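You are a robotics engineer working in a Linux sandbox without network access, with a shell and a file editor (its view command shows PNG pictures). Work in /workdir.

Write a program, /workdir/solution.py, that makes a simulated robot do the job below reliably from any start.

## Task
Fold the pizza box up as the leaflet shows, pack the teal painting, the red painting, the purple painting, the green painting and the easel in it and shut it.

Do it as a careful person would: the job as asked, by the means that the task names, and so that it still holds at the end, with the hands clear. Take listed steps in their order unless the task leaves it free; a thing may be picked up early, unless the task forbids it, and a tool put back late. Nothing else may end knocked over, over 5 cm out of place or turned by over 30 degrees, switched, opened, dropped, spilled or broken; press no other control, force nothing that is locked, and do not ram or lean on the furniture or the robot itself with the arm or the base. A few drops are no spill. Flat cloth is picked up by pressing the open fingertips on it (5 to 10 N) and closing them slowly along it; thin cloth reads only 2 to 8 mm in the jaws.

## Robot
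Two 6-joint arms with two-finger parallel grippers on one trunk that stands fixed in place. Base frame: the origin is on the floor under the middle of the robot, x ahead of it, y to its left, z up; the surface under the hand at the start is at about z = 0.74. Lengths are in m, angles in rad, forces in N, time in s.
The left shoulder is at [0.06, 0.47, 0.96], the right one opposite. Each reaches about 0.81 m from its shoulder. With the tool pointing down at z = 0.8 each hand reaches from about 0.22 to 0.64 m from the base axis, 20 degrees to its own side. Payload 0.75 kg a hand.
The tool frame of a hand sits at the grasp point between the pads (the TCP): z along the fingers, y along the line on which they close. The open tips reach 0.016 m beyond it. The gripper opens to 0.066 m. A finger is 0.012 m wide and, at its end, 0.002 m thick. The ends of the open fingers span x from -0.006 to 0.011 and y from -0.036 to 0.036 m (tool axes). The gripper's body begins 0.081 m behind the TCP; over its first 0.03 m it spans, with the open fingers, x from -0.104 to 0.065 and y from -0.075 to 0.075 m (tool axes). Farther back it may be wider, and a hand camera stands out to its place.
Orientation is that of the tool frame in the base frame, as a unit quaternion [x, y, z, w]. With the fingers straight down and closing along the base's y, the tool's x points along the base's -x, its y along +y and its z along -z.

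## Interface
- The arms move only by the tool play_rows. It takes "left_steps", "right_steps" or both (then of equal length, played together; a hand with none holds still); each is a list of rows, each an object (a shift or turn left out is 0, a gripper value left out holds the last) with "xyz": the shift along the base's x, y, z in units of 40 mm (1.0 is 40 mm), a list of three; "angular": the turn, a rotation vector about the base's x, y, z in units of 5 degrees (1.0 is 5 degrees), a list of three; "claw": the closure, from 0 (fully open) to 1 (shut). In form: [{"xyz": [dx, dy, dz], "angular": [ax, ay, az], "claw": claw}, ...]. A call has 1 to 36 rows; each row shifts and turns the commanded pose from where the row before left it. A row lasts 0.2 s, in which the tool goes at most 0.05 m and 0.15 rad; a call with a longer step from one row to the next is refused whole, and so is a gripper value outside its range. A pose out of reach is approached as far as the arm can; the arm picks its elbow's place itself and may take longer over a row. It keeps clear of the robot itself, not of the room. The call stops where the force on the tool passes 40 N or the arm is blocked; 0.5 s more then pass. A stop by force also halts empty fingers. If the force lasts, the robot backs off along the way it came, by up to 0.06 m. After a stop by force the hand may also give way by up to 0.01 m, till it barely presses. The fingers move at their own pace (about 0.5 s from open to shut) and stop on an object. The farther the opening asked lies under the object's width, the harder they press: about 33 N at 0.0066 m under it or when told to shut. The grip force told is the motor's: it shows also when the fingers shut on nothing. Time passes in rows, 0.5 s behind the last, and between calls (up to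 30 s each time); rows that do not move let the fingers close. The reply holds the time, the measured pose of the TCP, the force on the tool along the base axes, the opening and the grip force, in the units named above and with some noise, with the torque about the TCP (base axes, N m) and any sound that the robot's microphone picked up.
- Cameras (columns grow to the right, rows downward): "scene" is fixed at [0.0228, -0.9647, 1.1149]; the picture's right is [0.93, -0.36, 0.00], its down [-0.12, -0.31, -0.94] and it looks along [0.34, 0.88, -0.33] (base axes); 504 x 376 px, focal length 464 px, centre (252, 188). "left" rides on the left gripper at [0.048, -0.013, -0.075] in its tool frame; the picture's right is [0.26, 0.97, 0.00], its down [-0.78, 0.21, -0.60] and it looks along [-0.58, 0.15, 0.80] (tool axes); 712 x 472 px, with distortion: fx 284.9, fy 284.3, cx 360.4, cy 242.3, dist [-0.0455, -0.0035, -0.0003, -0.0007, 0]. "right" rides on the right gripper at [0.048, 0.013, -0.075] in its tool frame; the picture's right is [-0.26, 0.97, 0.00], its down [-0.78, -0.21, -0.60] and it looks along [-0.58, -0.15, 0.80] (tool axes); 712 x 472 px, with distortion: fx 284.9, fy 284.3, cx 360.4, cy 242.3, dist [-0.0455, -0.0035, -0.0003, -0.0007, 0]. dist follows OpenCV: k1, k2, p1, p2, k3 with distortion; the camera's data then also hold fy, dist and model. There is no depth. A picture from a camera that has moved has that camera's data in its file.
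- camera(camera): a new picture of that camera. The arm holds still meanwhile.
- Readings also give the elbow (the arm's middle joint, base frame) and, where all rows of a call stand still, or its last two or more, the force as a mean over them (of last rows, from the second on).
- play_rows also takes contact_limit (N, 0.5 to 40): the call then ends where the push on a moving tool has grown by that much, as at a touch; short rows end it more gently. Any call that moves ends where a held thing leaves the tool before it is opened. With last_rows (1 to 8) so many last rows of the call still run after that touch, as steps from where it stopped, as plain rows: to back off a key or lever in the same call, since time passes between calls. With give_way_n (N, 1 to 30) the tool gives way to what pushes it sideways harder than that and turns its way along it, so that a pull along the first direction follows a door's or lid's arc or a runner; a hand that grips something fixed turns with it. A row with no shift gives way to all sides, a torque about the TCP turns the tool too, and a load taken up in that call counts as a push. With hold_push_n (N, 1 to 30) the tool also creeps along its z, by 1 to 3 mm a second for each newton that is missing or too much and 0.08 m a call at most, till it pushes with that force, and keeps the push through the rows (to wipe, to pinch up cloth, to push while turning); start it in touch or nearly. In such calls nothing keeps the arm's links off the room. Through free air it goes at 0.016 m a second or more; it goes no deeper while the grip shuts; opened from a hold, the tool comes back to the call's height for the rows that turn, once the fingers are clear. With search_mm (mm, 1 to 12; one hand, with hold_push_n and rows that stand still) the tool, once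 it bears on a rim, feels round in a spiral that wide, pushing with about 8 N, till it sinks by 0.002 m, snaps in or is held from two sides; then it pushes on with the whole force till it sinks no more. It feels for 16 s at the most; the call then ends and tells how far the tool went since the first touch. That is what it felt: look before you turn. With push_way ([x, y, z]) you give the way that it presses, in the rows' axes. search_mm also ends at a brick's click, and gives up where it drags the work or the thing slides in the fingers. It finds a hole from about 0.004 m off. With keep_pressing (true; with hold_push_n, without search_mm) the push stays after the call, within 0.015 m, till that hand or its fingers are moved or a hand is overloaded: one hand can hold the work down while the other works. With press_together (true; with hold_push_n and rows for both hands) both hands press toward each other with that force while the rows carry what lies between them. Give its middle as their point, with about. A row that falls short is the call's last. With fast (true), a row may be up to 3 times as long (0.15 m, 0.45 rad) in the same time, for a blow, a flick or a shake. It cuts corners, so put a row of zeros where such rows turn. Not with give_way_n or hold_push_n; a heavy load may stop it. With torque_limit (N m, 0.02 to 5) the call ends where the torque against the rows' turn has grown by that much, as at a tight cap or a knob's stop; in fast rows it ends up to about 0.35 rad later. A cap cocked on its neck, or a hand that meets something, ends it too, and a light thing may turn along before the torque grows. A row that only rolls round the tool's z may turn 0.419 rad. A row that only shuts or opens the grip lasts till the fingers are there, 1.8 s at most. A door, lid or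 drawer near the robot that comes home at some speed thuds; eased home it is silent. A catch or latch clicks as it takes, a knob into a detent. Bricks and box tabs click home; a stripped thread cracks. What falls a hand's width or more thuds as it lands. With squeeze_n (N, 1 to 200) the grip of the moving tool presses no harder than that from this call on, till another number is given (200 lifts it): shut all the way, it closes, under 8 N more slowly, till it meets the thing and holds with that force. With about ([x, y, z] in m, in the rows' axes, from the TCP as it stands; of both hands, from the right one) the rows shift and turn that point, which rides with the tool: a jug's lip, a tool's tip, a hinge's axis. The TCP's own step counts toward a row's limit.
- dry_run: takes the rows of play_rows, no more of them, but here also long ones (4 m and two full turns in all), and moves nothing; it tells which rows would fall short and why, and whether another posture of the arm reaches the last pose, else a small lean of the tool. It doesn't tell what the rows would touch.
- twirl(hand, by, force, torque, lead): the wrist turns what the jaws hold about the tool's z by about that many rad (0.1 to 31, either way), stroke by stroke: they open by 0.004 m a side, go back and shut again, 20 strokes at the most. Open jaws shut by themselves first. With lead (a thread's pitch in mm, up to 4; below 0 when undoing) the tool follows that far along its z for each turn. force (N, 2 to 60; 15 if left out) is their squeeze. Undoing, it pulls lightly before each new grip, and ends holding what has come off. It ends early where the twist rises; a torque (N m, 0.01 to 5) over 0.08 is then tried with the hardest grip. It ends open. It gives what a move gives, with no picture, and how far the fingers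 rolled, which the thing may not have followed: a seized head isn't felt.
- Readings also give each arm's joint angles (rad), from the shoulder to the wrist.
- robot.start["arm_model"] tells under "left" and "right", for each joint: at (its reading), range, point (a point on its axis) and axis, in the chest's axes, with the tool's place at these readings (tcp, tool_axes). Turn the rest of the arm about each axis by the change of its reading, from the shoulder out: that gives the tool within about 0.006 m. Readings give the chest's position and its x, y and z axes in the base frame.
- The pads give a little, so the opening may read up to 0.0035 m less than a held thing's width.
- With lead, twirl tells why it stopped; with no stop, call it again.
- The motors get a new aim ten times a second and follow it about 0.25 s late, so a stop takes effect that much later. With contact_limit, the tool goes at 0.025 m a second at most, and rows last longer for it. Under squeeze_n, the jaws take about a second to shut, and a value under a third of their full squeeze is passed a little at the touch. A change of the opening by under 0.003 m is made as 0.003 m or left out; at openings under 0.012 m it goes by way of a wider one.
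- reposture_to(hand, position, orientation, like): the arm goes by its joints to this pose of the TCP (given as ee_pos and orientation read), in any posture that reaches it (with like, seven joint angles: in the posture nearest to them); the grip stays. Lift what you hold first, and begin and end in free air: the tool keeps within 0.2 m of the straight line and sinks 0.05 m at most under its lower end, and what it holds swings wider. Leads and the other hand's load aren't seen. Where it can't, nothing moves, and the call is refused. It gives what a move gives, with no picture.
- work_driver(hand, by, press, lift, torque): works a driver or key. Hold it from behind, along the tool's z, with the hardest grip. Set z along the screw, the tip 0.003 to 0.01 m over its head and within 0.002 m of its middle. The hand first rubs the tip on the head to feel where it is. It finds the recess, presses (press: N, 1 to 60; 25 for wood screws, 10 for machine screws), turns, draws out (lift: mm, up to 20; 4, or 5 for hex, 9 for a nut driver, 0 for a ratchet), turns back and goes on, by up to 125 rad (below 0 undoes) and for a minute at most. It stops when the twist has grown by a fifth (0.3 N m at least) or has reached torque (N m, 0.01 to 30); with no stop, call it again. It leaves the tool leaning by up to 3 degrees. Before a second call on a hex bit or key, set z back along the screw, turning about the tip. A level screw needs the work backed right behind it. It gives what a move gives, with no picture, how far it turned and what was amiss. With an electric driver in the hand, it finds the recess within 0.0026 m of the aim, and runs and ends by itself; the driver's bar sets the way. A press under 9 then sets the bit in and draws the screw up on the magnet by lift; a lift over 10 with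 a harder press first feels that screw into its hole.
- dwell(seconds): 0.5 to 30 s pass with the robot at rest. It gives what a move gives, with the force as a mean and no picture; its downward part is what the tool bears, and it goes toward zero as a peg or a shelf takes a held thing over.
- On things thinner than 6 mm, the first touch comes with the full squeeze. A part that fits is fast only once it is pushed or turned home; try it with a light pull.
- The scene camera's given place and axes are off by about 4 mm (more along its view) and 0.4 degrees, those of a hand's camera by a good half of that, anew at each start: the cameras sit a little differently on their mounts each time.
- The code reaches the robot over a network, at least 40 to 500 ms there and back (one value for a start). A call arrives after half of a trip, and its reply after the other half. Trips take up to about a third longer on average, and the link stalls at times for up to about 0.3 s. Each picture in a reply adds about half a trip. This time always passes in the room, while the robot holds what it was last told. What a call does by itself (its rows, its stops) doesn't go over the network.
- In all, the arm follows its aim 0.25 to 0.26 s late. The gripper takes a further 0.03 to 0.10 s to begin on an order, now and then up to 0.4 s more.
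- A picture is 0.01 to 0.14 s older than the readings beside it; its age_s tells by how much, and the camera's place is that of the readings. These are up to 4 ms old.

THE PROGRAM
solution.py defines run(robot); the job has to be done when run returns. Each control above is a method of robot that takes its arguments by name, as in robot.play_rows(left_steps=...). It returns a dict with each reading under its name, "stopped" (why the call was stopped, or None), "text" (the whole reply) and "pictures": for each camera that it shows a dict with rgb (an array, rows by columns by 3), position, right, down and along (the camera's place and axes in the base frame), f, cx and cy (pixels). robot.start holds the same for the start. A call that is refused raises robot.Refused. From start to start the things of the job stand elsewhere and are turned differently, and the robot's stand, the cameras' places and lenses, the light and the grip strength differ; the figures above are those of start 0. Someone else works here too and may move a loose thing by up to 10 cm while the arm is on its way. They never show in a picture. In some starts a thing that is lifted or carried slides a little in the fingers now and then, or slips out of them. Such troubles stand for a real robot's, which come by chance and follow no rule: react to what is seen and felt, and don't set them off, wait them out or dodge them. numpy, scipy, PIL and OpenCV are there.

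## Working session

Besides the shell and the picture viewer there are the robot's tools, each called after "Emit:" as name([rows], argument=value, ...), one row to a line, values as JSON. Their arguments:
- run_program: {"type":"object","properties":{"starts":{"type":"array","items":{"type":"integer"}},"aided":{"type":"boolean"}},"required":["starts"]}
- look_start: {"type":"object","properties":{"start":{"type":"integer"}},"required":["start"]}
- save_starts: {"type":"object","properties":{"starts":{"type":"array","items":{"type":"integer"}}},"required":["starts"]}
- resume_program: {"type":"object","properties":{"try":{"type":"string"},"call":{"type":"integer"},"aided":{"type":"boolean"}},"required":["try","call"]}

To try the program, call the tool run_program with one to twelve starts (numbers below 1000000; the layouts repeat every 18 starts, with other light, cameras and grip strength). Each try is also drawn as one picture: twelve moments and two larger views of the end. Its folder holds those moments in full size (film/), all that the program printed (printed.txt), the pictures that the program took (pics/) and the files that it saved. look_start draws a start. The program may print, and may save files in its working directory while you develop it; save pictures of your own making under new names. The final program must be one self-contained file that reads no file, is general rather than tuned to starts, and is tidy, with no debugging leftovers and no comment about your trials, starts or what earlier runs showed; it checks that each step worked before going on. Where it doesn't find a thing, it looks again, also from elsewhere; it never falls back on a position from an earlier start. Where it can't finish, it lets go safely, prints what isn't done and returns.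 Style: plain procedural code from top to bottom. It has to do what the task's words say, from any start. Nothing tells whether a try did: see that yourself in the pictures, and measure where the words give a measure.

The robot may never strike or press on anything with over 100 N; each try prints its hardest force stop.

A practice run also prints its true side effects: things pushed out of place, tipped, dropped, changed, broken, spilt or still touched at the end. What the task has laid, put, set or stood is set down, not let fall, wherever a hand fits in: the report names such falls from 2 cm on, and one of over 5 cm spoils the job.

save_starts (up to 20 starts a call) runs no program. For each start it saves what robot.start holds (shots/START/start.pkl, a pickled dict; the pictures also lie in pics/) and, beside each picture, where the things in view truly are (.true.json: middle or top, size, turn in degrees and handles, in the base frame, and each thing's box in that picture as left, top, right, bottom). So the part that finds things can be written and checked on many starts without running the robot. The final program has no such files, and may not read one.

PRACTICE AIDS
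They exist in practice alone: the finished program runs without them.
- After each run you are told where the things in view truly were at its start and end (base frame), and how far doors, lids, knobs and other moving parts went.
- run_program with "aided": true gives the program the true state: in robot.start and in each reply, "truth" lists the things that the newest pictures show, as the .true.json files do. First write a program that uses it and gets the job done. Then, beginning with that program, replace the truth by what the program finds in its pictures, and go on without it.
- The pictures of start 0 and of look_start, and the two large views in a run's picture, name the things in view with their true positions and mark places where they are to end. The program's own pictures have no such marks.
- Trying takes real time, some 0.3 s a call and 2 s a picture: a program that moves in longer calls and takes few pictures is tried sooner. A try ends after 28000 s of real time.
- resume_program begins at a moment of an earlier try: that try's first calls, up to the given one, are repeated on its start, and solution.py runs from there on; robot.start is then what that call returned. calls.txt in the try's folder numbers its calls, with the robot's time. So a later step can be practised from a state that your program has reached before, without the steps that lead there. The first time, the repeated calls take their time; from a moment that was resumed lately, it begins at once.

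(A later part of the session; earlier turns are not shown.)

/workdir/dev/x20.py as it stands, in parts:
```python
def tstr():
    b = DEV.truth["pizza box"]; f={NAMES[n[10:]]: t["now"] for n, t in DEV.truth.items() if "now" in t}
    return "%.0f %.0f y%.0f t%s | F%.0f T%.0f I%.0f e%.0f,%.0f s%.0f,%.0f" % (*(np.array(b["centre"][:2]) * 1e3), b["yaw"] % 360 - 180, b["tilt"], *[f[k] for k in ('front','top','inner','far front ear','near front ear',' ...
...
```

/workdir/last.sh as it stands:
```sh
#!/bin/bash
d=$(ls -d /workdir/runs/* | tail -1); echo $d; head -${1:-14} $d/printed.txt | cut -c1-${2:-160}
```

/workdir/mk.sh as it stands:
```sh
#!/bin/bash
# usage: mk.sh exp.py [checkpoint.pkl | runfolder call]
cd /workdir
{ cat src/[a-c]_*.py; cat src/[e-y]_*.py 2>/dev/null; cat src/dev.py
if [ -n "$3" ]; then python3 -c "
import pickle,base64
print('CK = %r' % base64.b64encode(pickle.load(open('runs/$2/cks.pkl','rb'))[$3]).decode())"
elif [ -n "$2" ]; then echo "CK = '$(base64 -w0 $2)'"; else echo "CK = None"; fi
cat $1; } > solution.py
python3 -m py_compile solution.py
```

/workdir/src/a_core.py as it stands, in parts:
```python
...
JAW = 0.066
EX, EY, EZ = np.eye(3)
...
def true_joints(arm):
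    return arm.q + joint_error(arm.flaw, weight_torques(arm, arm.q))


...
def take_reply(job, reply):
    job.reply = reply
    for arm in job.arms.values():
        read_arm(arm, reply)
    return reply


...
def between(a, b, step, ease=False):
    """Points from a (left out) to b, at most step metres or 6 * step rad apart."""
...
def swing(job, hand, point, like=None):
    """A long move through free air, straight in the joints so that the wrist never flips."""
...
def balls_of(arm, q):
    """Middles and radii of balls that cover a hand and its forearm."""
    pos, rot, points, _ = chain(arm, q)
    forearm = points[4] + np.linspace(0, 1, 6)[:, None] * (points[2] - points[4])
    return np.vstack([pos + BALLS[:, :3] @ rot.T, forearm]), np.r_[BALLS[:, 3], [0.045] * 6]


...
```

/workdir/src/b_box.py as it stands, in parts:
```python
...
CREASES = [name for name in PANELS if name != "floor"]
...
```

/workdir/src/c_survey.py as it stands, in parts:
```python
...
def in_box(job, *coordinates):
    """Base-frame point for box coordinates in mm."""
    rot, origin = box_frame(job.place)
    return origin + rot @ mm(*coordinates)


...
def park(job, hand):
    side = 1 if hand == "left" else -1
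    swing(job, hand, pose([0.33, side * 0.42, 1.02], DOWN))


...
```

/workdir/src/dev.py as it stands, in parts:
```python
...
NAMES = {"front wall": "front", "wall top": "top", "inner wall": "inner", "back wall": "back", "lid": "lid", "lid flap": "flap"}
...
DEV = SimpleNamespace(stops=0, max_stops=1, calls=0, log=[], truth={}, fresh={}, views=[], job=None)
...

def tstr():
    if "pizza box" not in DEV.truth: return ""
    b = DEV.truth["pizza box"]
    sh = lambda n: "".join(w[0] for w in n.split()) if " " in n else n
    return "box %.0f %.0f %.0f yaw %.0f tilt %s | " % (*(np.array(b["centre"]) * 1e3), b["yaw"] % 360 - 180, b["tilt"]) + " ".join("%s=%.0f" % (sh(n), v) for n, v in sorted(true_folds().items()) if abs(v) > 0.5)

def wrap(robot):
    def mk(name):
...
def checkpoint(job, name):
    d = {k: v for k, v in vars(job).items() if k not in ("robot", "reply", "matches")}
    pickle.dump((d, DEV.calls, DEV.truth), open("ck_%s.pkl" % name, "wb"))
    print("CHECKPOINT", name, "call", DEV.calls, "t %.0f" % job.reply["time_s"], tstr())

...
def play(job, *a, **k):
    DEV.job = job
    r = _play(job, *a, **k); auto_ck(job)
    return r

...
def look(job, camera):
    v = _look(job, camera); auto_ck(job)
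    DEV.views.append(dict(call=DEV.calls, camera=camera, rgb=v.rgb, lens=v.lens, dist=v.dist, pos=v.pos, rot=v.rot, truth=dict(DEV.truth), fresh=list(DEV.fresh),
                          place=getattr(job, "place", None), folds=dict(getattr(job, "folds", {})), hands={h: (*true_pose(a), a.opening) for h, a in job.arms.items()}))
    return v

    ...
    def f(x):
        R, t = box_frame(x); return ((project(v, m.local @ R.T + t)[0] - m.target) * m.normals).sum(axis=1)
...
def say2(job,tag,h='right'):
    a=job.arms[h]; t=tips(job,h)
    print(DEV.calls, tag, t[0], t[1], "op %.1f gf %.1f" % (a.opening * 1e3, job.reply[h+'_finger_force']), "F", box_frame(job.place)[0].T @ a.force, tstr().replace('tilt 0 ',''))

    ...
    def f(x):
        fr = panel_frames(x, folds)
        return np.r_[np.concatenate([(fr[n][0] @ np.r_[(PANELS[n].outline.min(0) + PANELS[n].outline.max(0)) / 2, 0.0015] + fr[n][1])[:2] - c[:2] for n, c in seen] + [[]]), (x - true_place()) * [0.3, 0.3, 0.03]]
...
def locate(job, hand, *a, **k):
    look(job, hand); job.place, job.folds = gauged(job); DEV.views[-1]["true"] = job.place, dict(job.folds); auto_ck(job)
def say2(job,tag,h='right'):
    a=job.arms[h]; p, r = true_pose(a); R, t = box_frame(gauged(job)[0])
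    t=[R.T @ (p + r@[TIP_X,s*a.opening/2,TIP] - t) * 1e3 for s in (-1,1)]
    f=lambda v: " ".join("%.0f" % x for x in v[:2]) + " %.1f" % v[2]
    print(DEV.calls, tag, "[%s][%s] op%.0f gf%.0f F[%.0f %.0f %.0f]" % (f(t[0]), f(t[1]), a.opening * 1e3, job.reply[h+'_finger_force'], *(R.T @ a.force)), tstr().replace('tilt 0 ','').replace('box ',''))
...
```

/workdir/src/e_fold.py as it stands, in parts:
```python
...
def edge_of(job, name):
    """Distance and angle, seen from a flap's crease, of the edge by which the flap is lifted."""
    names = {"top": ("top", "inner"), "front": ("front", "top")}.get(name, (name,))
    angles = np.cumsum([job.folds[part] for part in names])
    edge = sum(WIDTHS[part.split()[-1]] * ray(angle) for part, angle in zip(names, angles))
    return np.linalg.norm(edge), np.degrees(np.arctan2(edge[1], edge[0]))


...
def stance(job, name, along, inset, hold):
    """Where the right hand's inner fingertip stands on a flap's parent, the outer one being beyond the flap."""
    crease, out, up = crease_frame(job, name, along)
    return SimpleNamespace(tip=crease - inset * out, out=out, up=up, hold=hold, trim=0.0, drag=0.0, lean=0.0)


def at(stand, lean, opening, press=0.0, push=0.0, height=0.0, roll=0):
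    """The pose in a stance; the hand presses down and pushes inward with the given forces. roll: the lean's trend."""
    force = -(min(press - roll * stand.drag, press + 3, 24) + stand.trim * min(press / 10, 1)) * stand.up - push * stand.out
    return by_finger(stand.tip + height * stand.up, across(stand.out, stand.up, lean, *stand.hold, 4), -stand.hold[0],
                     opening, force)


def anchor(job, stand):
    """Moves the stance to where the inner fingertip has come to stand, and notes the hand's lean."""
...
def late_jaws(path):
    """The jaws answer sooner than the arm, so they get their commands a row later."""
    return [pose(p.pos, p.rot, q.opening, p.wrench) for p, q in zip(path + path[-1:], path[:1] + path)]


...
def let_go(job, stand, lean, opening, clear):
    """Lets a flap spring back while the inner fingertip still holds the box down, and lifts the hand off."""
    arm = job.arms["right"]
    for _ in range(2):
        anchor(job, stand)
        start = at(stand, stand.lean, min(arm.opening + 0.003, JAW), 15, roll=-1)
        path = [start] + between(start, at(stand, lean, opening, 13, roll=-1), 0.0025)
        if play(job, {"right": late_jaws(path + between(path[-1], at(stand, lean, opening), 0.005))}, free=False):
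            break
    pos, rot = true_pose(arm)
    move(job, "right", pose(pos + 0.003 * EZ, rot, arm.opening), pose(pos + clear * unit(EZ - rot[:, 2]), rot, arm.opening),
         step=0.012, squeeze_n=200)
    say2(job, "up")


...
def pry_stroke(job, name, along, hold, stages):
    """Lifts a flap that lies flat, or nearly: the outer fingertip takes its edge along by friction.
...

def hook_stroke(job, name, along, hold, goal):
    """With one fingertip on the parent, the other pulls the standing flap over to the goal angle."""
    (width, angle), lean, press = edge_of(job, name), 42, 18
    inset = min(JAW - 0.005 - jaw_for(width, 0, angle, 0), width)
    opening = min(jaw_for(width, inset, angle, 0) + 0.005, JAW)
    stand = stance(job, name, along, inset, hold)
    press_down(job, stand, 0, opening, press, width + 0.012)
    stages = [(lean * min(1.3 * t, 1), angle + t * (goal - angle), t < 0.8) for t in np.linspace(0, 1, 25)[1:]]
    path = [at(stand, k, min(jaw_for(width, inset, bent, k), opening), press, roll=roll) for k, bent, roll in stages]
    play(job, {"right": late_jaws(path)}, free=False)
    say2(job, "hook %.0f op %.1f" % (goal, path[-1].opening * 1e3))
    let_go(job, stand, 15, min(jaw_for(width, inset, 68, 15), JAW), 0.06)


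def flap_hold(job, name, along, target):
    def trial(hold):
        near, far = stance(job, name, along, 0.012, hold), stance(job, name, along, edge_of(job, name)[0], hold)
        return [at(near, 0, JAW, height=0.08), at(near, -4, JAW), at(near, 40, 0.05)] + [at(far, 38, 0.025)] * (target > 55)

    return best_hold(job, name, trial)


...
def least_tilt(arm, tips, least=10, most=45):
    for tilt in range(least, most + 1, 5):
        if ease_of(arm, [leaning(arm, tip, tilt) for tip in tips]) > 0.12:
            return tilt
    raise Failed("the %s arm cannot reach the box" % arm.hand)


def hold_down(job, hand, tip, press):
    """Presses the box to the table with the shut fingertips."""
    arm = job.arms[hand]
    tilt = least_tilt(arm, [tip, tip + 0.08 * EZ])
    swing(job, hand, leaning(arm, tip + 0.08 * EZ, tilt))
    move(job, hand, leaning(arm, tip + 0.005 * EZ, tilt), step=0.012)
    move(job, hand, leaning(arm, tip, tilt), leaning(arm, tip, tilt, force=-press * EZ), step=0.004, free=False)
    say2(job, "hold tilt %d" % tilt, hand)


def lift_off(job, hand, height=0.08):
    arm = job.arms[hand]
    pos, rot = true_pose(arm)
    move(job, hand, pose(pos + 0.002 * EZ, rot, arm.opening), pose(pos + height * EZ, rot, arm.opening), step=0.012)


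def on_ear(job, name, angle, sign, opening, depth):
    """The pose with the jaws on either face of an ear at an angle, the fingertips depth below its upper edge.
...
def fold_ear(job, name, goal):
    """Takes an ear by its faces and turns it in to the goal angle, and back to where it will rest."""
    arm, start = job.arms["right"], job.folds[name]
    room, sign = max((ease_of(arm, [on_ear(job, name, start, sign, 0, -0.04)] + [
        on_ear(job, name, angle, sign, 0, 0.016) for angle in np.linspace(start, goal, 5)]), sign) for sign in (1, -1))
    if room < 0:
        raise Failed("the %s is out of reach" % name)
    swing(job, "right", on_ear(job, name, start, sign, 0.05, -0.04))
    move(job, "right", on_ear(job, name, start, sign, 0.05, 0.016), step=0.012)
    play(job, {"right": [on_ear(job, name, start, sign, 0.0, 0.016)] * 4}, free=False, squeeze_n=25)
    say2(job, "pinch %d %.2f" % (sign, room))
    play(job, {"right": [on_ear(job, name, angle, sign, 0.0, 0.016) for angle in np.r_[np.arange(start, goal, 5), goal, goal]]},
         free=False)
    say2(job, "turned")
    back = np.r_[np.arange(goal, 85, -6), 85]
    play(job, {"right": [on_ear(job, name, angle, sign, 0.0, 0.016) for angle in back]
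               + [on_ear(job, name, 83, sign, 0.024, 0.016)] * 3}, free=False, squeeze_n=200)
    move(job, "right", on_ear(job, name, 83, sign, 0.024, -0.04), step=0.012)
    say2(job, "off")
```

Emit:
resume_program(try="048_start16", call=284, aided=true)

```text
start 16: the program ran to its end; ended at 780 s after 19 calls; force stops 0; side effects: art box is still touched; art box inner is still touched; picture: runs/049_start16/film.png
truly, at the start (base frame, m): pizza box middle [0.383, -0.211, 0.741], turned -171.0 degrees; teal painting middle [0.462, 0.14, 0.757], turned -74.0 degrees; pizza box inside top [0.384, -0.213, 0.743], turned -171.0 degrees; red painting middle [0.487, 0.054, 0.757], turned -73.0 degrees; purple painting middle [0.553, 0.167, 0.757], turned -75.0 degrees; green painting middle [0.579, 0.081, 0.757], turned -72.0 degrees; easel middle [0.657, 0.151, 0.758], turned -74.0 degrees; pizza box front wall middle [0.366, -0.097, 0.741], turned to -0.0 degrees (shut 90.0, open 0.0); pizza box wall top middle [0.362, -0.07, 0.741], turned to -0.0 degrees (shut 90.0, open 0.0); pizza box left side middle [0.503, -0.193, 0.741], turned to 0.0 degrees (shut 90.0, open 0.0); pizza box right side middle [0.264, -0.23, 0.741], turned to 0.0 degrees (shut 90.0, open 0.0); pizza box inner wall middle [0.358, -0.043, 0.741], turned to 0.0 degrees (shut 90.0, open 0.0); pizza box back wall middle [0.401, -0.326, 0.741], turned to -0.0 degrees (shut 90.0, open 0.0); pizza box left front ear middle [0.485, -0.077, 0.741], turned to -0.0 degrees (shut 90.0, open 0.0); pizza box right front ear middle [0.246, -0.114, 0.741], turned to -0.0 degrees (shut 90.0, open 0.0); pizza box left back ear middle [0.52, -0.307, 0.741], turned to 0.0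 degrees (shut 90.0, open 0.0)
truly, at the end (base frame, m): pizza box middle [0.421, -0.242, 0.741], turned -180.0 degrees; teal painting middle [0.462, 0.14, 0.757], turned -74.0 degrees; red painting middle [0.487, 0.054, 0.757], turned -73.0 degrees; purple painting middle [0.553, 0.167, 0.757], turned -75.0 degrees; green painting middle [0.579, 0.081, 0.757], turned -72.0 degrees; easel middle [0.657, 0.151, 0.758], turned -74.0 degrees; pizza box right front ear middle [0.332, -0.178, 0.771], turned to 142.1 degrees (shut 90.0, open 0.0); pizza box inner wall middle [0.421, -0.192, 0.797], turned to 24.2 degrees (shut 90.0, open 0.0); pizza box wall top middle [0.421, -0.166, 0.79], turned to 39.2 degrees (shut 90.0, open 0.0); pizza box right side middle [0.316, -0.243, 0.764], turned to 67.8 degrees (shut 90.0, open 0.0); pizza box front wall middle [0.421, -0.157, 0.765], turned to 104.8 degrees (shut 90.0, open 0.0); pizza box right back ear middle [0.34, -0.339, 0.773], turned to 72.8 degrees (shut 90.0, open 0.0); pizza box back wall middle [0.422, -0.358, 0.741], turned to 0.0 degrees (shut 90.0, open 0.0); pizza box left back ear middle [0.504, -0.338, 0.774], turned to 73.0 degrees (shut 90.0, open 0.0); pizza box left side middle [0.527, -0.241, 0.764], turned to 67.2 degrees (shut 90.0, open 0.0); pizza box left front ear middle [0.51, -0.177, 0.77], turned to 142.9 degrees (shut 90.0, open 0.0)
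truly, parts that move: pizza box front wall turns from 90 (shut) to 0 (open) degrees: -0 at the start, -0.1 to 104.8 on the way, 104.8 at the end; pizza box wall top turns from 90 (shut) to 0 (open) degrees: -0 at the start, -0 to 39.2 on the way, 39.2 at the end; pizza box left side turns from 90 (shut) to 0 (open) degrees: 0 at the start, 0 to 73.3 on the way, 67.2 at the end; pizza box right side turns from 90 (shut) to 0 (open) degrees: 0 at the start, 0 to 74.1 on the way, 67.8 at the end; pizza box inner wall turns from 90 (shut) to 0 (open) degrees: 0 at the start, 0 to 29.1 on the way, 24.2 at the end; pizza box back wall turns from 90 (shut) to 0 (open) degrees: -0 at the start, -0 to -0 on the way, 0 at the end; pizza box left front ear turns from 90 (shut) to 0 (open) degrees: -0 at the start, -0 to 142.9 on the way, 142.9 at the end; pizza box right front ear turns from 90 (shut) to 0 (open) degrees: -0 at the start, -0 to 142.1 on the way, 142.1 at the end
288 hold tilt 10 [-33 -24 2.8][-33 -24 2.8] op0 gf26 F[1 -0 22] 420 -238 y2 t0 | F0 T5 I12 e72,66 s73,74
[190.6  15.6] 0.10006767463129017
-0.0670558910299106
292 start [-57 203 5.8][-57 203 5.8] op0 gf26 F[5 -5 -9] 420 -238 y2 t0 | F-0 T5 I12 e72,66 s73,74
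293 under [-55 198 8.8][-55 198 8.8] op0 gf26 F[-11 18 10] 421 -242 y1 t0 | F-0 T5 I12 e72,66 s73,74
294 p [-55 198 11.5][-55 198 11.5] op0 gf26 F[-1 5 -5] 421 -242 y0 t0 | F-0 T6 I14 e72,66 s73,74
295 p [-55 186 34.8][-55 186 34.8] op0 gf26 F[-1 5 -4] 421 -242 y0 t0 | F5 T15 I25 e72,66 s73,74
296 p [-54 164 63.6][-54 164 63.6] op0 gf26 F[-3 10 0] 421 -242 y0 t0 | F25 T17 I26 e72,66 s73,74
297 p [-57 131 81.0][-57 131 81.0] op0 gf26 F[-5 13 1] 421 -242 y0 t0 | F53 T15 I22 e72,72 s72,69
298 p [-57 100 85.4][-57 100 85.4] op0 gf26 F[-6 15 3] 421 -242 y0 t0 | F75 T13 I21 e72,83 s70,69
299 p [-61 81 87.8][-61 81 87.8] op0 gf26 F[-4 14 4] 421 -242 y0 t0 | F86 T13 I20 e72,89 s70,69
300 p [-61 75 71.4][-61 75 71.4] op0 gf25 F[-6 14 7] 421 -242 y0 t0 | F96 T15 I22 e72,105 s70,69
301 p [-61 65 66.6][-61 65 66.6] op0 gf25 F[-4 11 11] 421 -242 y0 t0 | F102 T22 I24 e72,131 s67,68
302 p [-61 61 61.9][-61 61 61.9] op0 gf26 F[-4 7 16] 421 -242 y0 t0 | F103 T36 I25 e72,135 s67,67
303 p [-61 59 60.5][-61 59 60.5] op0 gf25 F[-6 12 22] 421 -242 y0 t0 | F105 T39 I24 e72,142 s67,68
CHECKPOINT over call 303 t 780 421 -242 y0 t0 | F105 T39 I24 e72,142 s67,68
```

View /workdir/runs/049_start16/film.png

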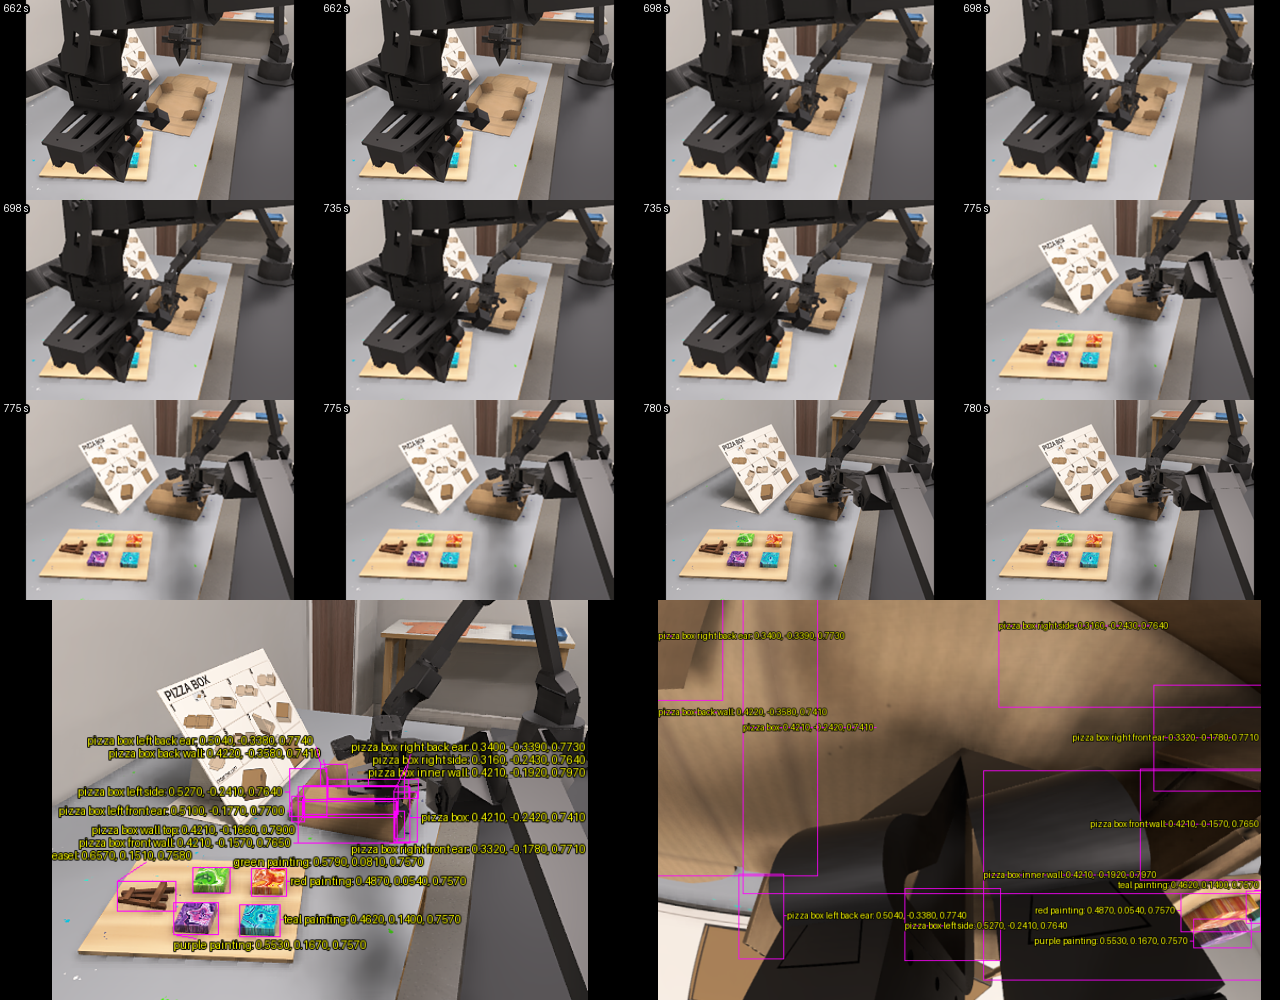

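```bash
cd /workdir && grep -h -E "(fbe|ffe|nbe|nfe)=-([3-9]|[1-9][0-9])" runs/0[2-4]*/printed.txt | cut -c1-170 | head -20; grep -n -E "hook|up " runs/04[01]*/printed.txt | cut -c1-190 | tail -12
```

```text
60 bend 142 lean 51 [-66.2  -1.8  22.5] [-67.4  -1.8  24. ] op 1.9 gf 33.2 F [-5.3 -3.5 14. ] box 467 -239 741 yaw 5 | nbe=-3 nfe=-3 ns=138
68 hook 146 op 25.3 [-77 -1 19.0][-57 -1 3.0] op26 gf2 F[-4 -2 4] 530 -238 741 yaw 1 | nbe=-5 nfe=-5 ns=136
63 hook 144 op 28.3 [-74 -1 20.0][-51 -0 2.7] op28 gf1 F[-14 -7 28] 477 -236 741 yaw 5 | nbe=-9 nfe=-10 ns=139
71 hook 156 op 22.0 [-68 -1 17.0][-50 -0 2.8] op23 gf6 F[-18 -8 27] 511 -235 741 yaw 3 | nbe=-35 nfe=-35 ns=149
73 up [-106 -1 77.5][-44 -0 61.3] op64 gf0 F[1 1 -6] 514 -234 742 yaw 2 | nbe=-16 nfe=-16 ns=84
79 down [-104 -1 2.0][-48 -1 2.2] op56 gf1 F[2 1 16] 514 -234 741 yaw 2 | nbe=-16 nfe=-16 ns=84
80 hook 162 op 17.8 [-66 -0 13.6][-51 0 2.6] op18 gf5 F[-3 -2 22] 518 -233 741 yaw 2 | nbe=-65 nfe=-65 ns=157
82 up [-109 -1 78.3][-45 0 61.6] op66 gf0 F[0 1 -5] 519 -232 742 yaw 2 | nbe=-31 nfe=-31 ns=88
98 roll 58 [90 -3 10.3][86 -3 7.4] op5 gf0 F[2 -0 1] 399 -299 742 yaw 0 | nfe=-31 ns=88
100 up [114 -2 85.4][63 -2 51.1] op61 gf0 F[6 3 -6] 395 -299 742 yaw 0 | nfe=-31 ns=88
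134 hook 142 op 27.7 [76 -3 21.7][55 -4 3.7] op27 gf0 F[6 1 14] 365 -218 741 yaw 9 | fbe=-3 ffe=-3 fs=135
runs/041_start16/printed.txt:11:64 up [153 3 47.7][88 -2 40.4] op66 gf0 F[1 1 -7] 370 -216 742 yaw 8 | fs=9
runs/041_start16/printed.txt:15:75 up [130 6 79.0][73 2 52.5] op63 gf0 F[8 5 -6] 370 -216 742 yaw 8 | fs=10
runs/041_start16/printed.txt:19:86 up [130 3 79.8][71 -2 52.6] op65 gf0 F[7 5 -7] 368 -217 742 yaw 9 | fs=14
runs/041_start16/printed.txt:23:97 up [131 5 78.2][74 -0 51.5] op63 gf0 F[6 3 -6] 369 -217 742 yaw 9 | fs=26
runs/041_start16/printed.txt:27:108 up [124 2 78.3][66 -2 50.2] op65 gf0 F[8 4 -6] 368 -217 742 yaw 9 | fs=41
runs/041_start16/printed.txt:31:119 up [123 4 79.7][63 -0 52.0] op66 gf0 F[6 4 -6] 367 -217 742 yaw 9 | fs=54
runs/041_start16/printed.txt:33:125 hook 130 op 27.3 [87 -2 21.4][67 -3 3.8] op26 gf0 F[6 1 11] 366 -218 741 yaw 9 | fs=122
runs/041_start16/printed.txt:34:127 up [119 6 78.0][61 2 62.5] op60 gf0 F[3 2 -6] 365 -218 742 yaw 9 | fs=66
runs/041_start16/printed.txt:36:134 hook 142 op 27.7 [76 -3 21.7][55 -4 3.7] op27 gf0 F[6 1 14] 365 -218 741 yaw 9 | fbe=-3 ffe=-3 fs=135
runs/041_start16/printed.txt:37:136 up [113 7 76.6][50 3 60.4] op65 gf0 F[1 -0 -7] 365 -218 742 yaw 9 | fbe=-1 ffe=-1 fs=74
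runs/041_start16/printed.txt:44:155 up [-119 12 68.4][-184 12 77.2] op66 gf0 F[-0 1 -6] 418 -242 742 yaw 1 | fs=74
runs/041_start16/printed.txt:50:167 up [-88 -2 40.5][-154 -2 48.2] op66 gf0 F[-0 1 -7] 423 -244 742 yaw 1 | fs=74
```

```bash
cd /workdir && python3 - <<'EOF'
s=open('src/e_fold.py').read()
s=s.replace('def hook_stroke(job, name, along, hold, goal):','def hook_stroke(job, name, along, hold, goal, wait=0):')
s=s.replace('''    say2(job, "hook %.0f op %.1f" % (goal, path[-1].opening * 1e3))
''','''    while wait > 0:
        take_reply(job, job.robot.dwell(seconds=min(wait, 30)))
        wait -= 30
    say2(job, "hook %.0f op %.1f" % (goal, path[-1].opening * 1e3))
''')
open('src/e_fold.py','w').write(s)
EOF
cat > dev/x22.py <<'EOF'
def experiment(job):
    DEV.max_stops=2
    for name,goal,wait in (('near side',130,30),('near side',130,90),('near side',140,30),('far side',140,4),('far side',140,30),('far side',148,10)):
        hold=flap_hold(job,name,0,80)
        swing(job, "right", at(stance(job, name, 0, 0.012, hold), 0, JAW, height=0.09))
        locate(job, "right", name); print('--',name,goal,wait,tstr())
        hook_stroke(job,name,0,hold,goal,wait)
    take_reply(job, job.robot.dwell(seconds=30)); look(job,'right'); say2(job,'later')
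EOF
./mk.sh dev/x22.py 046_start16 213
```

```text
(no output)
```

Emit:
resume_program(try="046_start16", call=213, aided=true)

```text
start 16: the program ran to its end; ended at 935 s after 64 calls; force stops 2, the hardest at 51 N; side effects: none; picture: runs/050_start16/film.png
truly, at the start (base frame, m): pizza box middle [0.383, -0.211, 0.741], turned -171.0 degrees; teal painting middle [0.462, 0.14, 0.757], turned -74.0 degrees; pizza box inside top [0.384, -0.213, 0.743], turned -171.0 degrees; red painting middle [0.487, 0.054, 0.757], turned -73.0 degrees; purple painting middle [0.553, 0.167, 0.757], turned -75.0 degrees; green painting middle [0.579, 0.081, 0.757], turned -72.0 degrees; easel middle [0.657, 0.151, 0.758], turned -74.0 degrees; pizza box front wall middle [0.366, -0.097, 0.741], turned to -0.0 degrees (shut 90.0, open 0.0); pizza box wall top middle [0.362, -0.07, 0.741], turned to -0.0 degrees (shut 90.0, open 0.0); pizza box left side middle [0.503, -0.193, 0.741], turned to 0.0 degrees (shut 90.0, open 0.0); pizza box right side middle [0.264, -0.23, 0.741], turned to 0.0 degrees (shut 90.0, open 0.0); pizza box inner wall middle [0.358, -0.043, 0.741], turned to 0.0 degrees (shut 90.0, open 0.0); pizza box back wall middle [0.401, -0.326, 0.741], turned to -0.0 degrees (shut 90.0, open 0.0); pizza box left front ear middle [0.485, -0.077, 0.741], turned to -0.0 degrees (shut 90.0, open 0.0); pizza box right front ear middle [0.246, -0.114, 0.741], turned to -0.0 degrees (shut 90.0, open 0.0); pizza box left back ear middle [0.52, -0.307, 0.741], turned to 0.0 degrees (shut 90.0, open 0.0)
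truly, at the end (base frame, m): pizza box middle [0.413, -0.243, 0.742], turned -177.0 degrees; teal painting middle [0.462, 0.14, 0.757], turned -74.0 degrees; pizza box inside top [0.413, -0.244, 0.743], turned -177.0 degrees; red painting middle [0.487, 0.054, 0.757], turned -73.0 degrees; purple painting middle [0.553, 0.167, 0.757], turned -75.0 degrees; green painting middle [0.579, 0.081, 0.757], turned -72.0 degrees; easel middle [0.657, 0.151, 0.758], turned -74.0 degrees; pizza box left side middle [0.513, -0.237, 0.765], turned to 82.1 degrees (shut 90.0, open 0.0); pizza box left front ear middle [0.509, -0.12, 0.765], turned to -4.0 degrees (shut 90.0, open 0.0); pizza box left back ear middle [0.521, -0.352, 0.765], turned to -4.2 degrees (shut 90.0, open 0.0); pizza box front wall middle [0.407, -0.127, 0.742], turned to 0.2 degrees (shut 90.0, open 0.0); pizza box back wall middle [0.42, -0.358, 0.742], turned to -0.0 degrees (shut 90.0, open 0.0); pizza box wall top middle [0.406, -0.1, 0.742], turned to -0.0 degrees (shut 90.0, open 0.0); pizza box right side middle [0.312, -0.248, 0.765], turned to 77.0 degrees (shut 90.0, open 0.0); pizza box inner wall middle [0.404, -0.073, 0.742], turned to -0.0 degrees (shut 90.0, open 0.0); box leaflet middle [0.709, -0.308, 0.873], turned -92.0 degrees
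truly, parts that move: pizza box front wall turns from 90 (shut) to 0 (open) degrees: -0 at the start, -0 to 0.2 on the way, 0.2 at the end; pizza box wall top turns from 90 (shut) to 0 (open) degrees: -0 at the start, -0 to -0 on the way, -0 at the end; pizza box left side turns from 90 (shut) to 0 (open) degrees: 0 at the start, 0 to 142.1 on the way, 82.1 at the end; pizza box right side turns from 90 (shut) to 0 (open) degrees: 0 at the start, 0 to 134 on the way, 77 at the end; pizza box inner wall turns from 90 (shut) to 0 (open) degrees: 0 at the start, 0 to 0 on the way, -0 at the end; pizza box back wall turns from 90 (shut) to 0 (open) degrees: -0 at the start, -0.1 to 0.1 on the way, -0 at the end; pizza box left front ear turns from 90 (shut) to 0 (open) degrees: -0 at the start, -16.2 to -0 on the way, -4 at the end; pizza box right front ear turns from 90 (shut) to 0 (open) degrees: -0 at the start, -0.3 to 0.1 on the way, -0.3 at the end
 1 tilt 0 | fs=73 ns=75
220 down [-49 0 2.2][-113 -0 2.4] op64 gf2 F[6 6 14] 426 -242 741 yaw 1 | ffe=-1 fs=73 ns=75
222 hook 130 op 37.5 [-49 0 2.8][-77 1 27.0] op37 gf0 F[-7 -4 28] 425 -242 741 yaw 1 | ffe=-1 fs=73 ns=129
224 up [-43 1 60.9][-105 1 77.2] op64 gf0 F[-0 1 -5] 426 -242 742 yaw 1 | ffe=-1 fs=73 ns=76
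-- near side 130 90 box 426 -242 742 yaw 1 tilt 0 | fs=73 ns=76
229 down [-48 0 2.1][-112 1 2.0] op64 gf2 F[4 4 21] 426 -242 741 yaw 1 | ffe=-1 fs=73 ns=76
233 hook 130 op 37.5 [-50 0 3.0][-77 1 27.1] op37 gf0 F[-4 -2 26] 428 -240 741 yaw 2 | ffe=-1 fs=73 ns=128
235 up [-43 1 63.1][-107 3 80.1] op66 gf0 F[0 0 -6] 428 -240 742 yaw 2 | ffe=-1 fs=73 ns=76
-- near side 140 30 box 428 -240 742 yaw 2 tilt 0 | fs=73 ns=76
241 down [-50 -1 2.4][-112 -1 2.9] op62 gf2 F[4 2 16] 428 -240 741 yaw 2 | ffe=-1 fs=73 ns=76
243 hook 140 op 31.6 [-52 -0 3.0][-75 -0 23.9] op31 gf0 F[-9 -4 26] 428 -239 741 yaw 2 | ffe=-1 fs=73 ns=134
245 up [-47 3 65.1][-110 4 82.5] op66 gf0 F[2 0 -6] 428 -239 742 yaw 2 | ffe=-1 fs=73 ns=77
-- far side 140 4 box 428 -239 742 yaw 2 tilt 0 | fbe=-1 ffe=-1 fs=73 ns=77
250 down [113 0 2.3][47 0 2.0] op66 gf0 F[0 -1 21] 428 -239 741 yaw 2 | fbe=-1 ffe=-1 fs=73 ns=77
252 hook 140 op 31.6 [72 -0 23.7][49 -0 2.8] op32 gf0 F[1 -2 20] 429 -239 741 yaw 2 | fbe=-6 ffe=-6 fs=137 ns=77
254 up [104 -0 77.7][42 -0 61.1] op64 gf0 F[8 3 -6] 427 -240 742 yaw 2 | fbe=-1 ffe=-1 fs=80 ns=77
-- far side 140 30 box 427 -240 742 yaw 2 tilt 0 | fbe=-1 ffe=-1 fs=80 ns=77
261 down [108 -1 2.4][48 -1 2.4] op59 gf0 F[-4 -2 17] 427 -240 741 yaw 2 | fbe=-1 ffe=-1 fs=80 ns=77
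263 hook 140 op 31.6 [74 -1 23.6][50 -1 2.5] op32 gf0 F[2 -1 21] 427 -240 741 yaw 2 | fbe=-2 ffe=-2 fs=135 ns=77
265 up [108 0 80.9][45 -1 63.9] op66 gf0 F[7 3 -7] 424 -241 742 yaw 2 | fbe=-1 ffe=-1 fs=80 ns=77
-- far side 148 10 box 424 -241 742 yaw 2 tilt 0 | fbe=-1 ffe=-1 fs=80 ns=77
270 down [106 -1 2.1][47 -1 2.2] op59 gf0 F[-2 -1 18] 424 -241 741 yaw 2 | fbe=-1 ffe=-1 fs=80 ns=77
  STOP 271 stopped in row 25 (right hand): the held thing left the tool; the commanded pose is now th
272 hook 148 op 26.8 [75 -1 24.6][55 -1 6.3] op27 gf1 F[1 0 3] 422 -241 741 yaw 2 | fbe=-2 ffe=-2 fs=133 ns=77
  STOP 273 stopped in row 5 (right hand): the force on the tool passed its limit at 46 N (the reading
275 up [116 -2 72.3][52 -2 56.1] op66 gf0 F[8 3 -5] 413 -243 742 yaw 3 | fbe=-4 ffe=-4 fs=82 ns=77
277 later [115 -1 76.7][52 -1 60.3] op66 gf0 F[4 2 -2] 413 -243 742 yaw 3 | fbe=-4 ffe=-4 fs=82 ns=77
```

```bash
cd /workdir && ./last.sh 10
```

```text
/workdir/runs/050_start16
-- near side 130 30 box 426 -242 742 yaw 1 tilt 0 | fs=73 ns=75
220 down [-49 0 2.2][-113 -0 2.4] op64 gf2 F[6 6 14] 426 -242 741 yaw 1 | ffe=-1 fs=73 ns=75
222 hook 130 op 37.5 [-49 0 2.8][-77 1 27.0] op37 gf0 F[-7 -4 28] 425 -242 741 yaw 1 | ffe=-1 fs=73 ns=129
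224 up [-43 1 60.9][-105 1 77.2] op64 gf0 F[-0 1 -5] 426 -242 742 yaw 1 | ffe=-1 fs=73 ns=76
-- near side 130 90 box 426 -242 742 yaw 1 tilt 0 | fs=73 ns=76
229 down [-48 0 2.1][-112 1 2.0] op64 gf2 F[4 4 21] 426 -242 741 yaw 1 | ffe=-1 fs=73 ns=76
233 hook 130 op 37.5 [-50 0 3.0][-77 1 27.1] op37 gf0 F[-4 -2 26] 428 -240 741 yaw 2 | ffe=-1 fs=73 ns=128
235 up [-43 1 63.1][-107 3 80.1] op66 gf0 F[0 0 -6] 428 -240 742 yaw 2 | ffe=-1 fs=73 ns=76
-- near side 140 30 box 428 -240 742 yaw 2 tilt 0 | fs=73 ns=76
241 down [-50 -1 2.4][-112 -1 2.9] op62 gf2 F[4 2 16] 428 -240 741 yaw 2 | ffe=-1 fs=73 ns=76
```

```bash
cd /workdir && python3 - <<'EOF'
s=open('src/e_fold.py').read()
s=s.replace('''    for _ in range(2):
        anchor(job, stand)
        start = at(stand, stand.lean, min(arm.opening + 0.003, JAW), 15, roll=-1)
        path = [start] + between(start, at(stand, lean, opening, 13, roll=-1), 0.0025)
        if play(job, {"right": late_jaws(path + between(path[-1], at(stand, lean, opening), 0.005))}, free=False):
            break
''','''    for _ in range(2):
        press = 6 if job.reply["stopped"] else 15
        anchor(job, stand)
        start = at(stand, stand.lean, min(arm.opening + 0.003, JAW), press, roll=-1)
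        path = [start] + between(start, at(stand, lean, opening, press - 2, roll=-1), 0.0025)
        if play(job, {"right": late_jaws(path + between(path[-1], at(stand, lean, opening), 0.005))}, free=False):
            break
''')
s=s.replace('''        on_ear(job, name, angle, sign, 0, 0.016) for angle in np.linspace(start, goal, 5)]), sign) for sign in (1, -1))''',
'''        on_ear(job, name, angle, sign, 0, 0.016) for angle in np.linspace(start, goal, 5)], other), sign) for sign in (1, -1))''')
s=s.replace('''    arm, start = job.arms["right"], job.folds[name]
    room, sign''','''    arm, start, other = job.arms["right"], job.folds[name], balls_of(job.arms["left"], true_joints(job.arms["left"]))
    room, sign''')
s=s.replace('''def hold_down(job, hand, tip, press):
    """Presses the box to the table with the shut fingertips."""
    arm = job.arms[hand]
    tilt = least_tilt(arm, [tip, tip + 0.08 * EZ])''','''def hold_down(job, hand, tip, press, least=10):
    """Presses the box to the table with the shut fingertips."""
    arm = job.arms[hand]
    tilt = least_tilt(arm, [tip, tip + 0.08 * EZ], least)''')
s=s.replace('''    say2(job, "turned")\n''','''    take_reply(job, job.robot.dwell(seconds=3))\n    say2(job, "turned")\n''')
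open('src/e_fold.py','w').write(s)
s=open('src/dev.py').read()
s+='''
def tstr():
    if "pizza box" not in DEV.truth: return ""
    b = DEV.truth["pizza box"]; f=dict.fromkeys(CREASES,0); f.update({NAMES[n[10:]]: t["now"] for n, t in DEV.truth.items() if "now" in t})
    return "%.0f %.0f y%.0f t%s | " % (*(np.array(b["centre"][:2]) * 1e3), b["yaw"] % 360 - 180, b["tilt"]) + " ".join(
        k + ",".join("%.0f" % f[n] for n in names) for k, names in (("s",("far side","near side")),("fe",("far front ear","near front ear")),("be",("far back ear","near back ear")),("F",("front","top","inner")),("w",("far wing","near wing","flap")),("L",("back","lid"))) if any(abs(f[n])>0.5 for n in names))
'''
open('src/dev.py','w').write(s)
EOF
cat > dev/x23.py <<'EOF'
def experiment(job):
    DEV.max_stops=3
    name='near side'; hold=flap_hold(job,name,0,80)
    swing(job, "right", at(stance(job, name, 0, 0.012, hold), 0, JAW, height=0.09)); locate(job, "right", name)
    hook_stroke(job,name,0,hold,147,4)
    locate(job,'right')
    hold_down(job,'left',in_box(job,-50,172,3),15,35)
    for n in ('far front ear','far back ear','near back ear','near front ear'):
        if n=='near front ear':
            lift_off(job,'left'); hold_down(job,'left',in_box(job,50,172,3),15,35)
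        fold_ear(job,n,145)
        locate(job,'right')
    lift_off(job,'left'); park(job,'left')
    name='top'; hold=flap_hold(job,name,0,40)
    for i in range(3):
        swing(job, "right", at(stance(job, name, 0, 0.012, hold), 0, JAW, height=0.09))
        locate(job, "right", name)
        angle=edge_of(job,name)[1]; print('angle %.1f'%angle)
        if angle < 3: pry_stroke(job, name, 0, hold, ((0.5, 8), (7, 10), (16, 10), (25, 9), (34, 8)))
        elif angle < 11: pry_stroke(job, name, 0, hold, ((2, 7), (11, 8), (21, 8), (32, 7)))
        else: break
    checkpoint(job,'pried')
EOF
./mk.sh dev/x23.py 050_start16 277
```

```text
(no output)
```

Emit:
resume_program(try="050_start16", call=277, aided=true)

```text
start 16: the program ran to its end; ended at 1063 s after 41 calls; force stops 1, the hardest at 46 N; side effects: art box inner is still touched; picture: runs/051_start16/film.png
truly, at the start (base frame, m): pizza box middle [0.383, -0.211, 0.741], turned -171.0 degrees; teal painting middle [0.462, 0.14, 0.757], turned -74.0 degrees; pizza box inside top [0.384, -0.213, 0.743], turned -171.0 degrees; red painting middle [0.487, 0.054, 0.757], turned -73.0 degrees; purple painting middle [0.553, 0.167, 0.757], turned -75.0 degrees; green painting middle [0.579, 0.081, 0.757], turned -72.0 degrees; easel middle [0.657, 0.151, 0.758], turned -74.0 degrees; pizza box front wall middle [0.366, -0.097, 0.741], turned to -0.0 degrees (shut 90.0, open 0.0); pizza box wall top middle [0.362, -0.07, 0.741], turned to -0.0 degrees (shut 90.0, open 0.0); pizza box left side middle [0.503, -0.193, 0.741], turned to 0.0 degrees (shut 90.0, open 0.0); pizza box right side middle [0.264, -0.23, 0.741], turned to 0.0 degrees (shut 90.0, open 0.0); pizza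 box inner wall middle [0.358, -0.043, 0.741], turned to 0.0 degrees (shut 90.0, open 0.0); pizza box back wall middle [0.401, -0.326, 0.741], turned to -0.0 degrees (shut 90.0, open 0.0); pizza box left front ear middle [0.485, -0.077, 0.741], turned to -0.0 degrees (shut 90.0, open 0.0); pizza box right front ear middle [0.246, -0.114, 0.741], turned to -0.0 degrees (shut 90.0, open 0.0); pizza box left back ear middle [0.52, -0.307, 0.741], turned to 0.0 degrees (shut 90.0, open 0.0)
truly, at the end (base frame, m): pizza box middle [0.411, -0.24, 0.742], turned -177.0 degrees; teal painting middle [0.462, 0.14, 0.757], turned -74.0 degrees; pizza box inside top [0.411, -0.242, 0.743], turned -177.0 degrees; red painting middle [0.487, 0.054, 0.757], turned -73.0 degrees; purple painting middle [0.553, 0.167, 0.757], turned -75.0 degrees; green painting middle [0.579, 0.081, 0.757], turned -72.0 degrees; easel middle [0.657, 0.151, 0.758], turned -74.0 degrees; pizza box inner wall middle [0.402, -0.07, 0.741], turned to 0.1 degrees (shut 90.0, open 0.0); pizza box wall top middle [0.404, -0.097, 0.741], turned to -0.1 degrees (shut 90.0, open 0.0); pizza box front wall middle [0.405, -0.125, 0.742], turned to -0.0 degrees (shut 90.0, open 0.0); pizza box right back ear middle [0.341, -0.335, 0.77], turned to 83.5 degrees (shut 90.0, open 0.0); pizza box left front ear middle [0.477, -0.145, 0.769], turned to 83.1 degrees (shut 90.0, open 0.0); pizza box back wall middle [0.416, -0.356, 0.742], turned to 0.0 degrees (shut 90.0, open 0.0); pizza box right side middle [0.31, -0.245, 0.765], turned to 80.6 degrees (shut 90.0, open 0.0); pizza box left back ear middle [0.488, -0.328, 0.769], turned to 83.0 degrees (shut 90.0, open 0.0); pizza box right front ear middle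 [0.302, -0.128, 0.765], turned to -4.3 degrees (shut 90.0, open 0.0)
truly, parts that move: pizza box front wall turns from 90 (shut) to 0 (open) degrees: -0 at the start, -2.1 to 0.3 on the way, -0 at the end; pizza box wall top turns from 90 (shut) to 0 (open) degrees: -0 at the start, -0.2 to 0.7 on the way, -0.1 at the end; pizza box left side turns from 90 (shut) to 0 (open) degrees: 0 at the start, 0 to 142.1 on the way, 82.5 at the end; pizza box right side turns from 90 (shut) to 0 (open) degrees: 0 at the start, 0 to 139.8 on the way, 80.6 at the end; pizza box inner wall turns from 90 (shut) to 0 (open) degrees: 0 at the start, 0 to 1.5 on the way, 0.1 at the end; pizza box back wall turns from 90 (shut) to 0 (open) degrees: -0 at the start, -0.7 to 0.1 on the way, 0 at the end; pizza box left front ear turns from 90 (shut) to 0 (open) degrees: -0 at the start, -16.2 to 144.6 on the way, 83.1 at the end; pizza box right front ear turns from 90 (shut) to 0 (open) degrees: -0 at the start, -13.5 to 0.1 on the way, -4.3 at the end
282 down [-50 1 2.2][-112 0 2.4] op62 gf2 F[3 1 15] 413 -243 y3 t0 | s82,77 fe-4,-0 be-4,-0
  STOP 283 stopped in row 25 (right hand): the held thing left the tool; the commanded pose is now th
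284 hook 147 op 27.4 [-52 1 4.0][-73 1 22.7] op28 gf2 F[3 1 3] 413 -243 y3 t0 | s82,139 fe-4,-9 be-4,-0
286 up [-44 2 59.1][-107 2 75.6] op65 gf0 F[-0 1 -7] 413 -243 y3 t0 | s82,80 fe-4,-4 be-4,-0
290 hold tilt 35 [-49 168 7.0][-49 168 7.0] op0 gf26 F[2 -4 17] 413 -243 y3 t0 | s82,80 fe-4,-4 be-4,-0
293 pinch -1 0.27 [93 118 29.0][102 117 28.9] op9 gf0 F[-1 -2 2] 413 -242 y3 t0 | s83,80 fe4,-4 be-4,-0
295 turned [80 61 30.7][79 63 30.7] op2 gf33 F[-5 -3 0] 412 -243 y3 t0 | s90,80 fe145,-4 be-4,-0 F-2,1,1 L-1,0
297 off [66 80 85.4][69 104 85.3] op24 gf0 F[1 1 -6] 412 -243 y3 t0 | s82,80 fe83,-4 be-4,-0 F-1,1,1
301 pinch -1 0.50 [103 -118 30.6][95 -119 30.6] op8 gf0 F[-4 -0 3] 412 -242 y3 t0 | s84,80 fe83,-4 be4,-0 F-1,0,1
303 turned [80 -65 31.0][81 -64 31.0] op2 gf33 F[-6 -4 3] 412 -242 y3 t0 | s90,80 fe83,-4 be144,-0
305 off [69 -104 86.7][66 -80 86.7] op24 gf0 F[2 1 -6] 412 -242 y3 t0 | s82,80 fe83,-4 be83,-0
309 pinch 1 0.40 [-102 -118 32.1][-94 -119 32.1] op8 gf0 F[-6 -2 2] 412 -242 y3 t0 | s82,82 fe83,-4 be83,-0
311 turned [-79 -65 32.5][-81 -64 32.5] op2 gf33 F[6 2 -5] 412 -242 y3 t0 | s82,90 fe83,-4 be83,-0
313 off [-67 -104 88.3][-64 -81 88.2] op24 gf0 F[2 -0 -6] 412 -242 y3 t0 | s82,81 fe83,-4 be83,-0
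318 hold tilt 35 [52 167 7.4][52 167 7.4] op0 gf26 F[5 -8 15] 411 -240 y3 t0 | s82,81 fe83,-4 be83,84
FAILED the near front ear is out of reach
```

```bash
cd /workdir && ./last.sh 20
```

```text
/workdir/runs/051_start16
282 down [-50 1 2.2][-112 0 2.4] op62 gf2 F[3 1 15] 413 -243 y3 t0 | s82,77 fe-4,-0 be-4,-0
  STOP 283 stopped in row 25 (right hand): the held thing left the tool; the commanded pose is now th
284 hook 147 op 27.4 [-52 1 4.0][-73 1 22.7] op28 gf2 F[3 1 3] 413 -243 y3 t0 | s82,139 fe-4,-9 be-4,-0
286 up [-44 2 59.1][-107 2 75.6] op65 gf0 F[-0 1 -7] 413 -243 y3 t0 | s82,80 fe-4,-4 be-4,-0
290 hold tilt 35 [-49 168 7.0][-49 168 7.0] op0 gf26 F[2 -4 17] 413 -243 y3 t0 | s82,80 fe-4,-4 be-4,-0
293 pinch -1 0.27 [93 118 29.0][102 117 28.9] op9 gf0 F[-1 -2 2] 413 -242 y3 t0 | s83,80 fe4,-4 be-4,-0
295 turned [80 61 30.7][79 63 30.7] op2 gf33 F[-5 -3 0] 412 -243 y3 t0 | s90,80 fe145,-4 be-4,-0 F-2,1,1 L-1,0
297 off [66 80 85.4][69 104 85.3] op24 gf0 F[1 1 -6] 412 -243 y3 t0 | s82,80 fe83,-4 be-4,-0 F-1,1,1
301 pinch -1 0.50 [103 -118 30.6][95 -119 30.6] op8 gf0 F[-4 -0 3] 412 -242 y3 t0 | s84,80 fe83,-4 be4,-0 F-1,0,1
303 turned [80 -65 31.0][81 -64 31.0] op2 gf33 F[-6 -4 3] 412 -242 y3 t0 | s90,80 fe83,-4 be144,-0
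305 off [69 -104 86.7][66 -80 86.7] op24 gf0 F[2 1 -6] 412 -242 y3 t0 | s82,80 fe83,-4 be83,-0
309 pinch 1 0.40 [-102 -118 32.1][-94 -119 32.1] op8 gf0 F[-6 -2 2] 412 -242 y3 t0 | s82,82 fe83,-4 be83,-0
311 turned [-79 -65 32.5][-81 -64 32.5] op2 gf33 F[6 2 -5] 412 -242 y3 t0 | s82,90 fe83,-4 be83,-0
313 off [-67 -104 88.3][-64 -81 88.2] op24 gf0 F[2 -0 -6] 412 -242 y3 t0 | s82,81 fe83,-4 be83,-0
318 hold tilt 35 [52 167 7.4][52 167 7.4] op0 gf26 F[5 -8 15] 411 -240 y3 t0 | s82,81 fe83,-4 be83,84
FAILED the near front ear is out of reach
```

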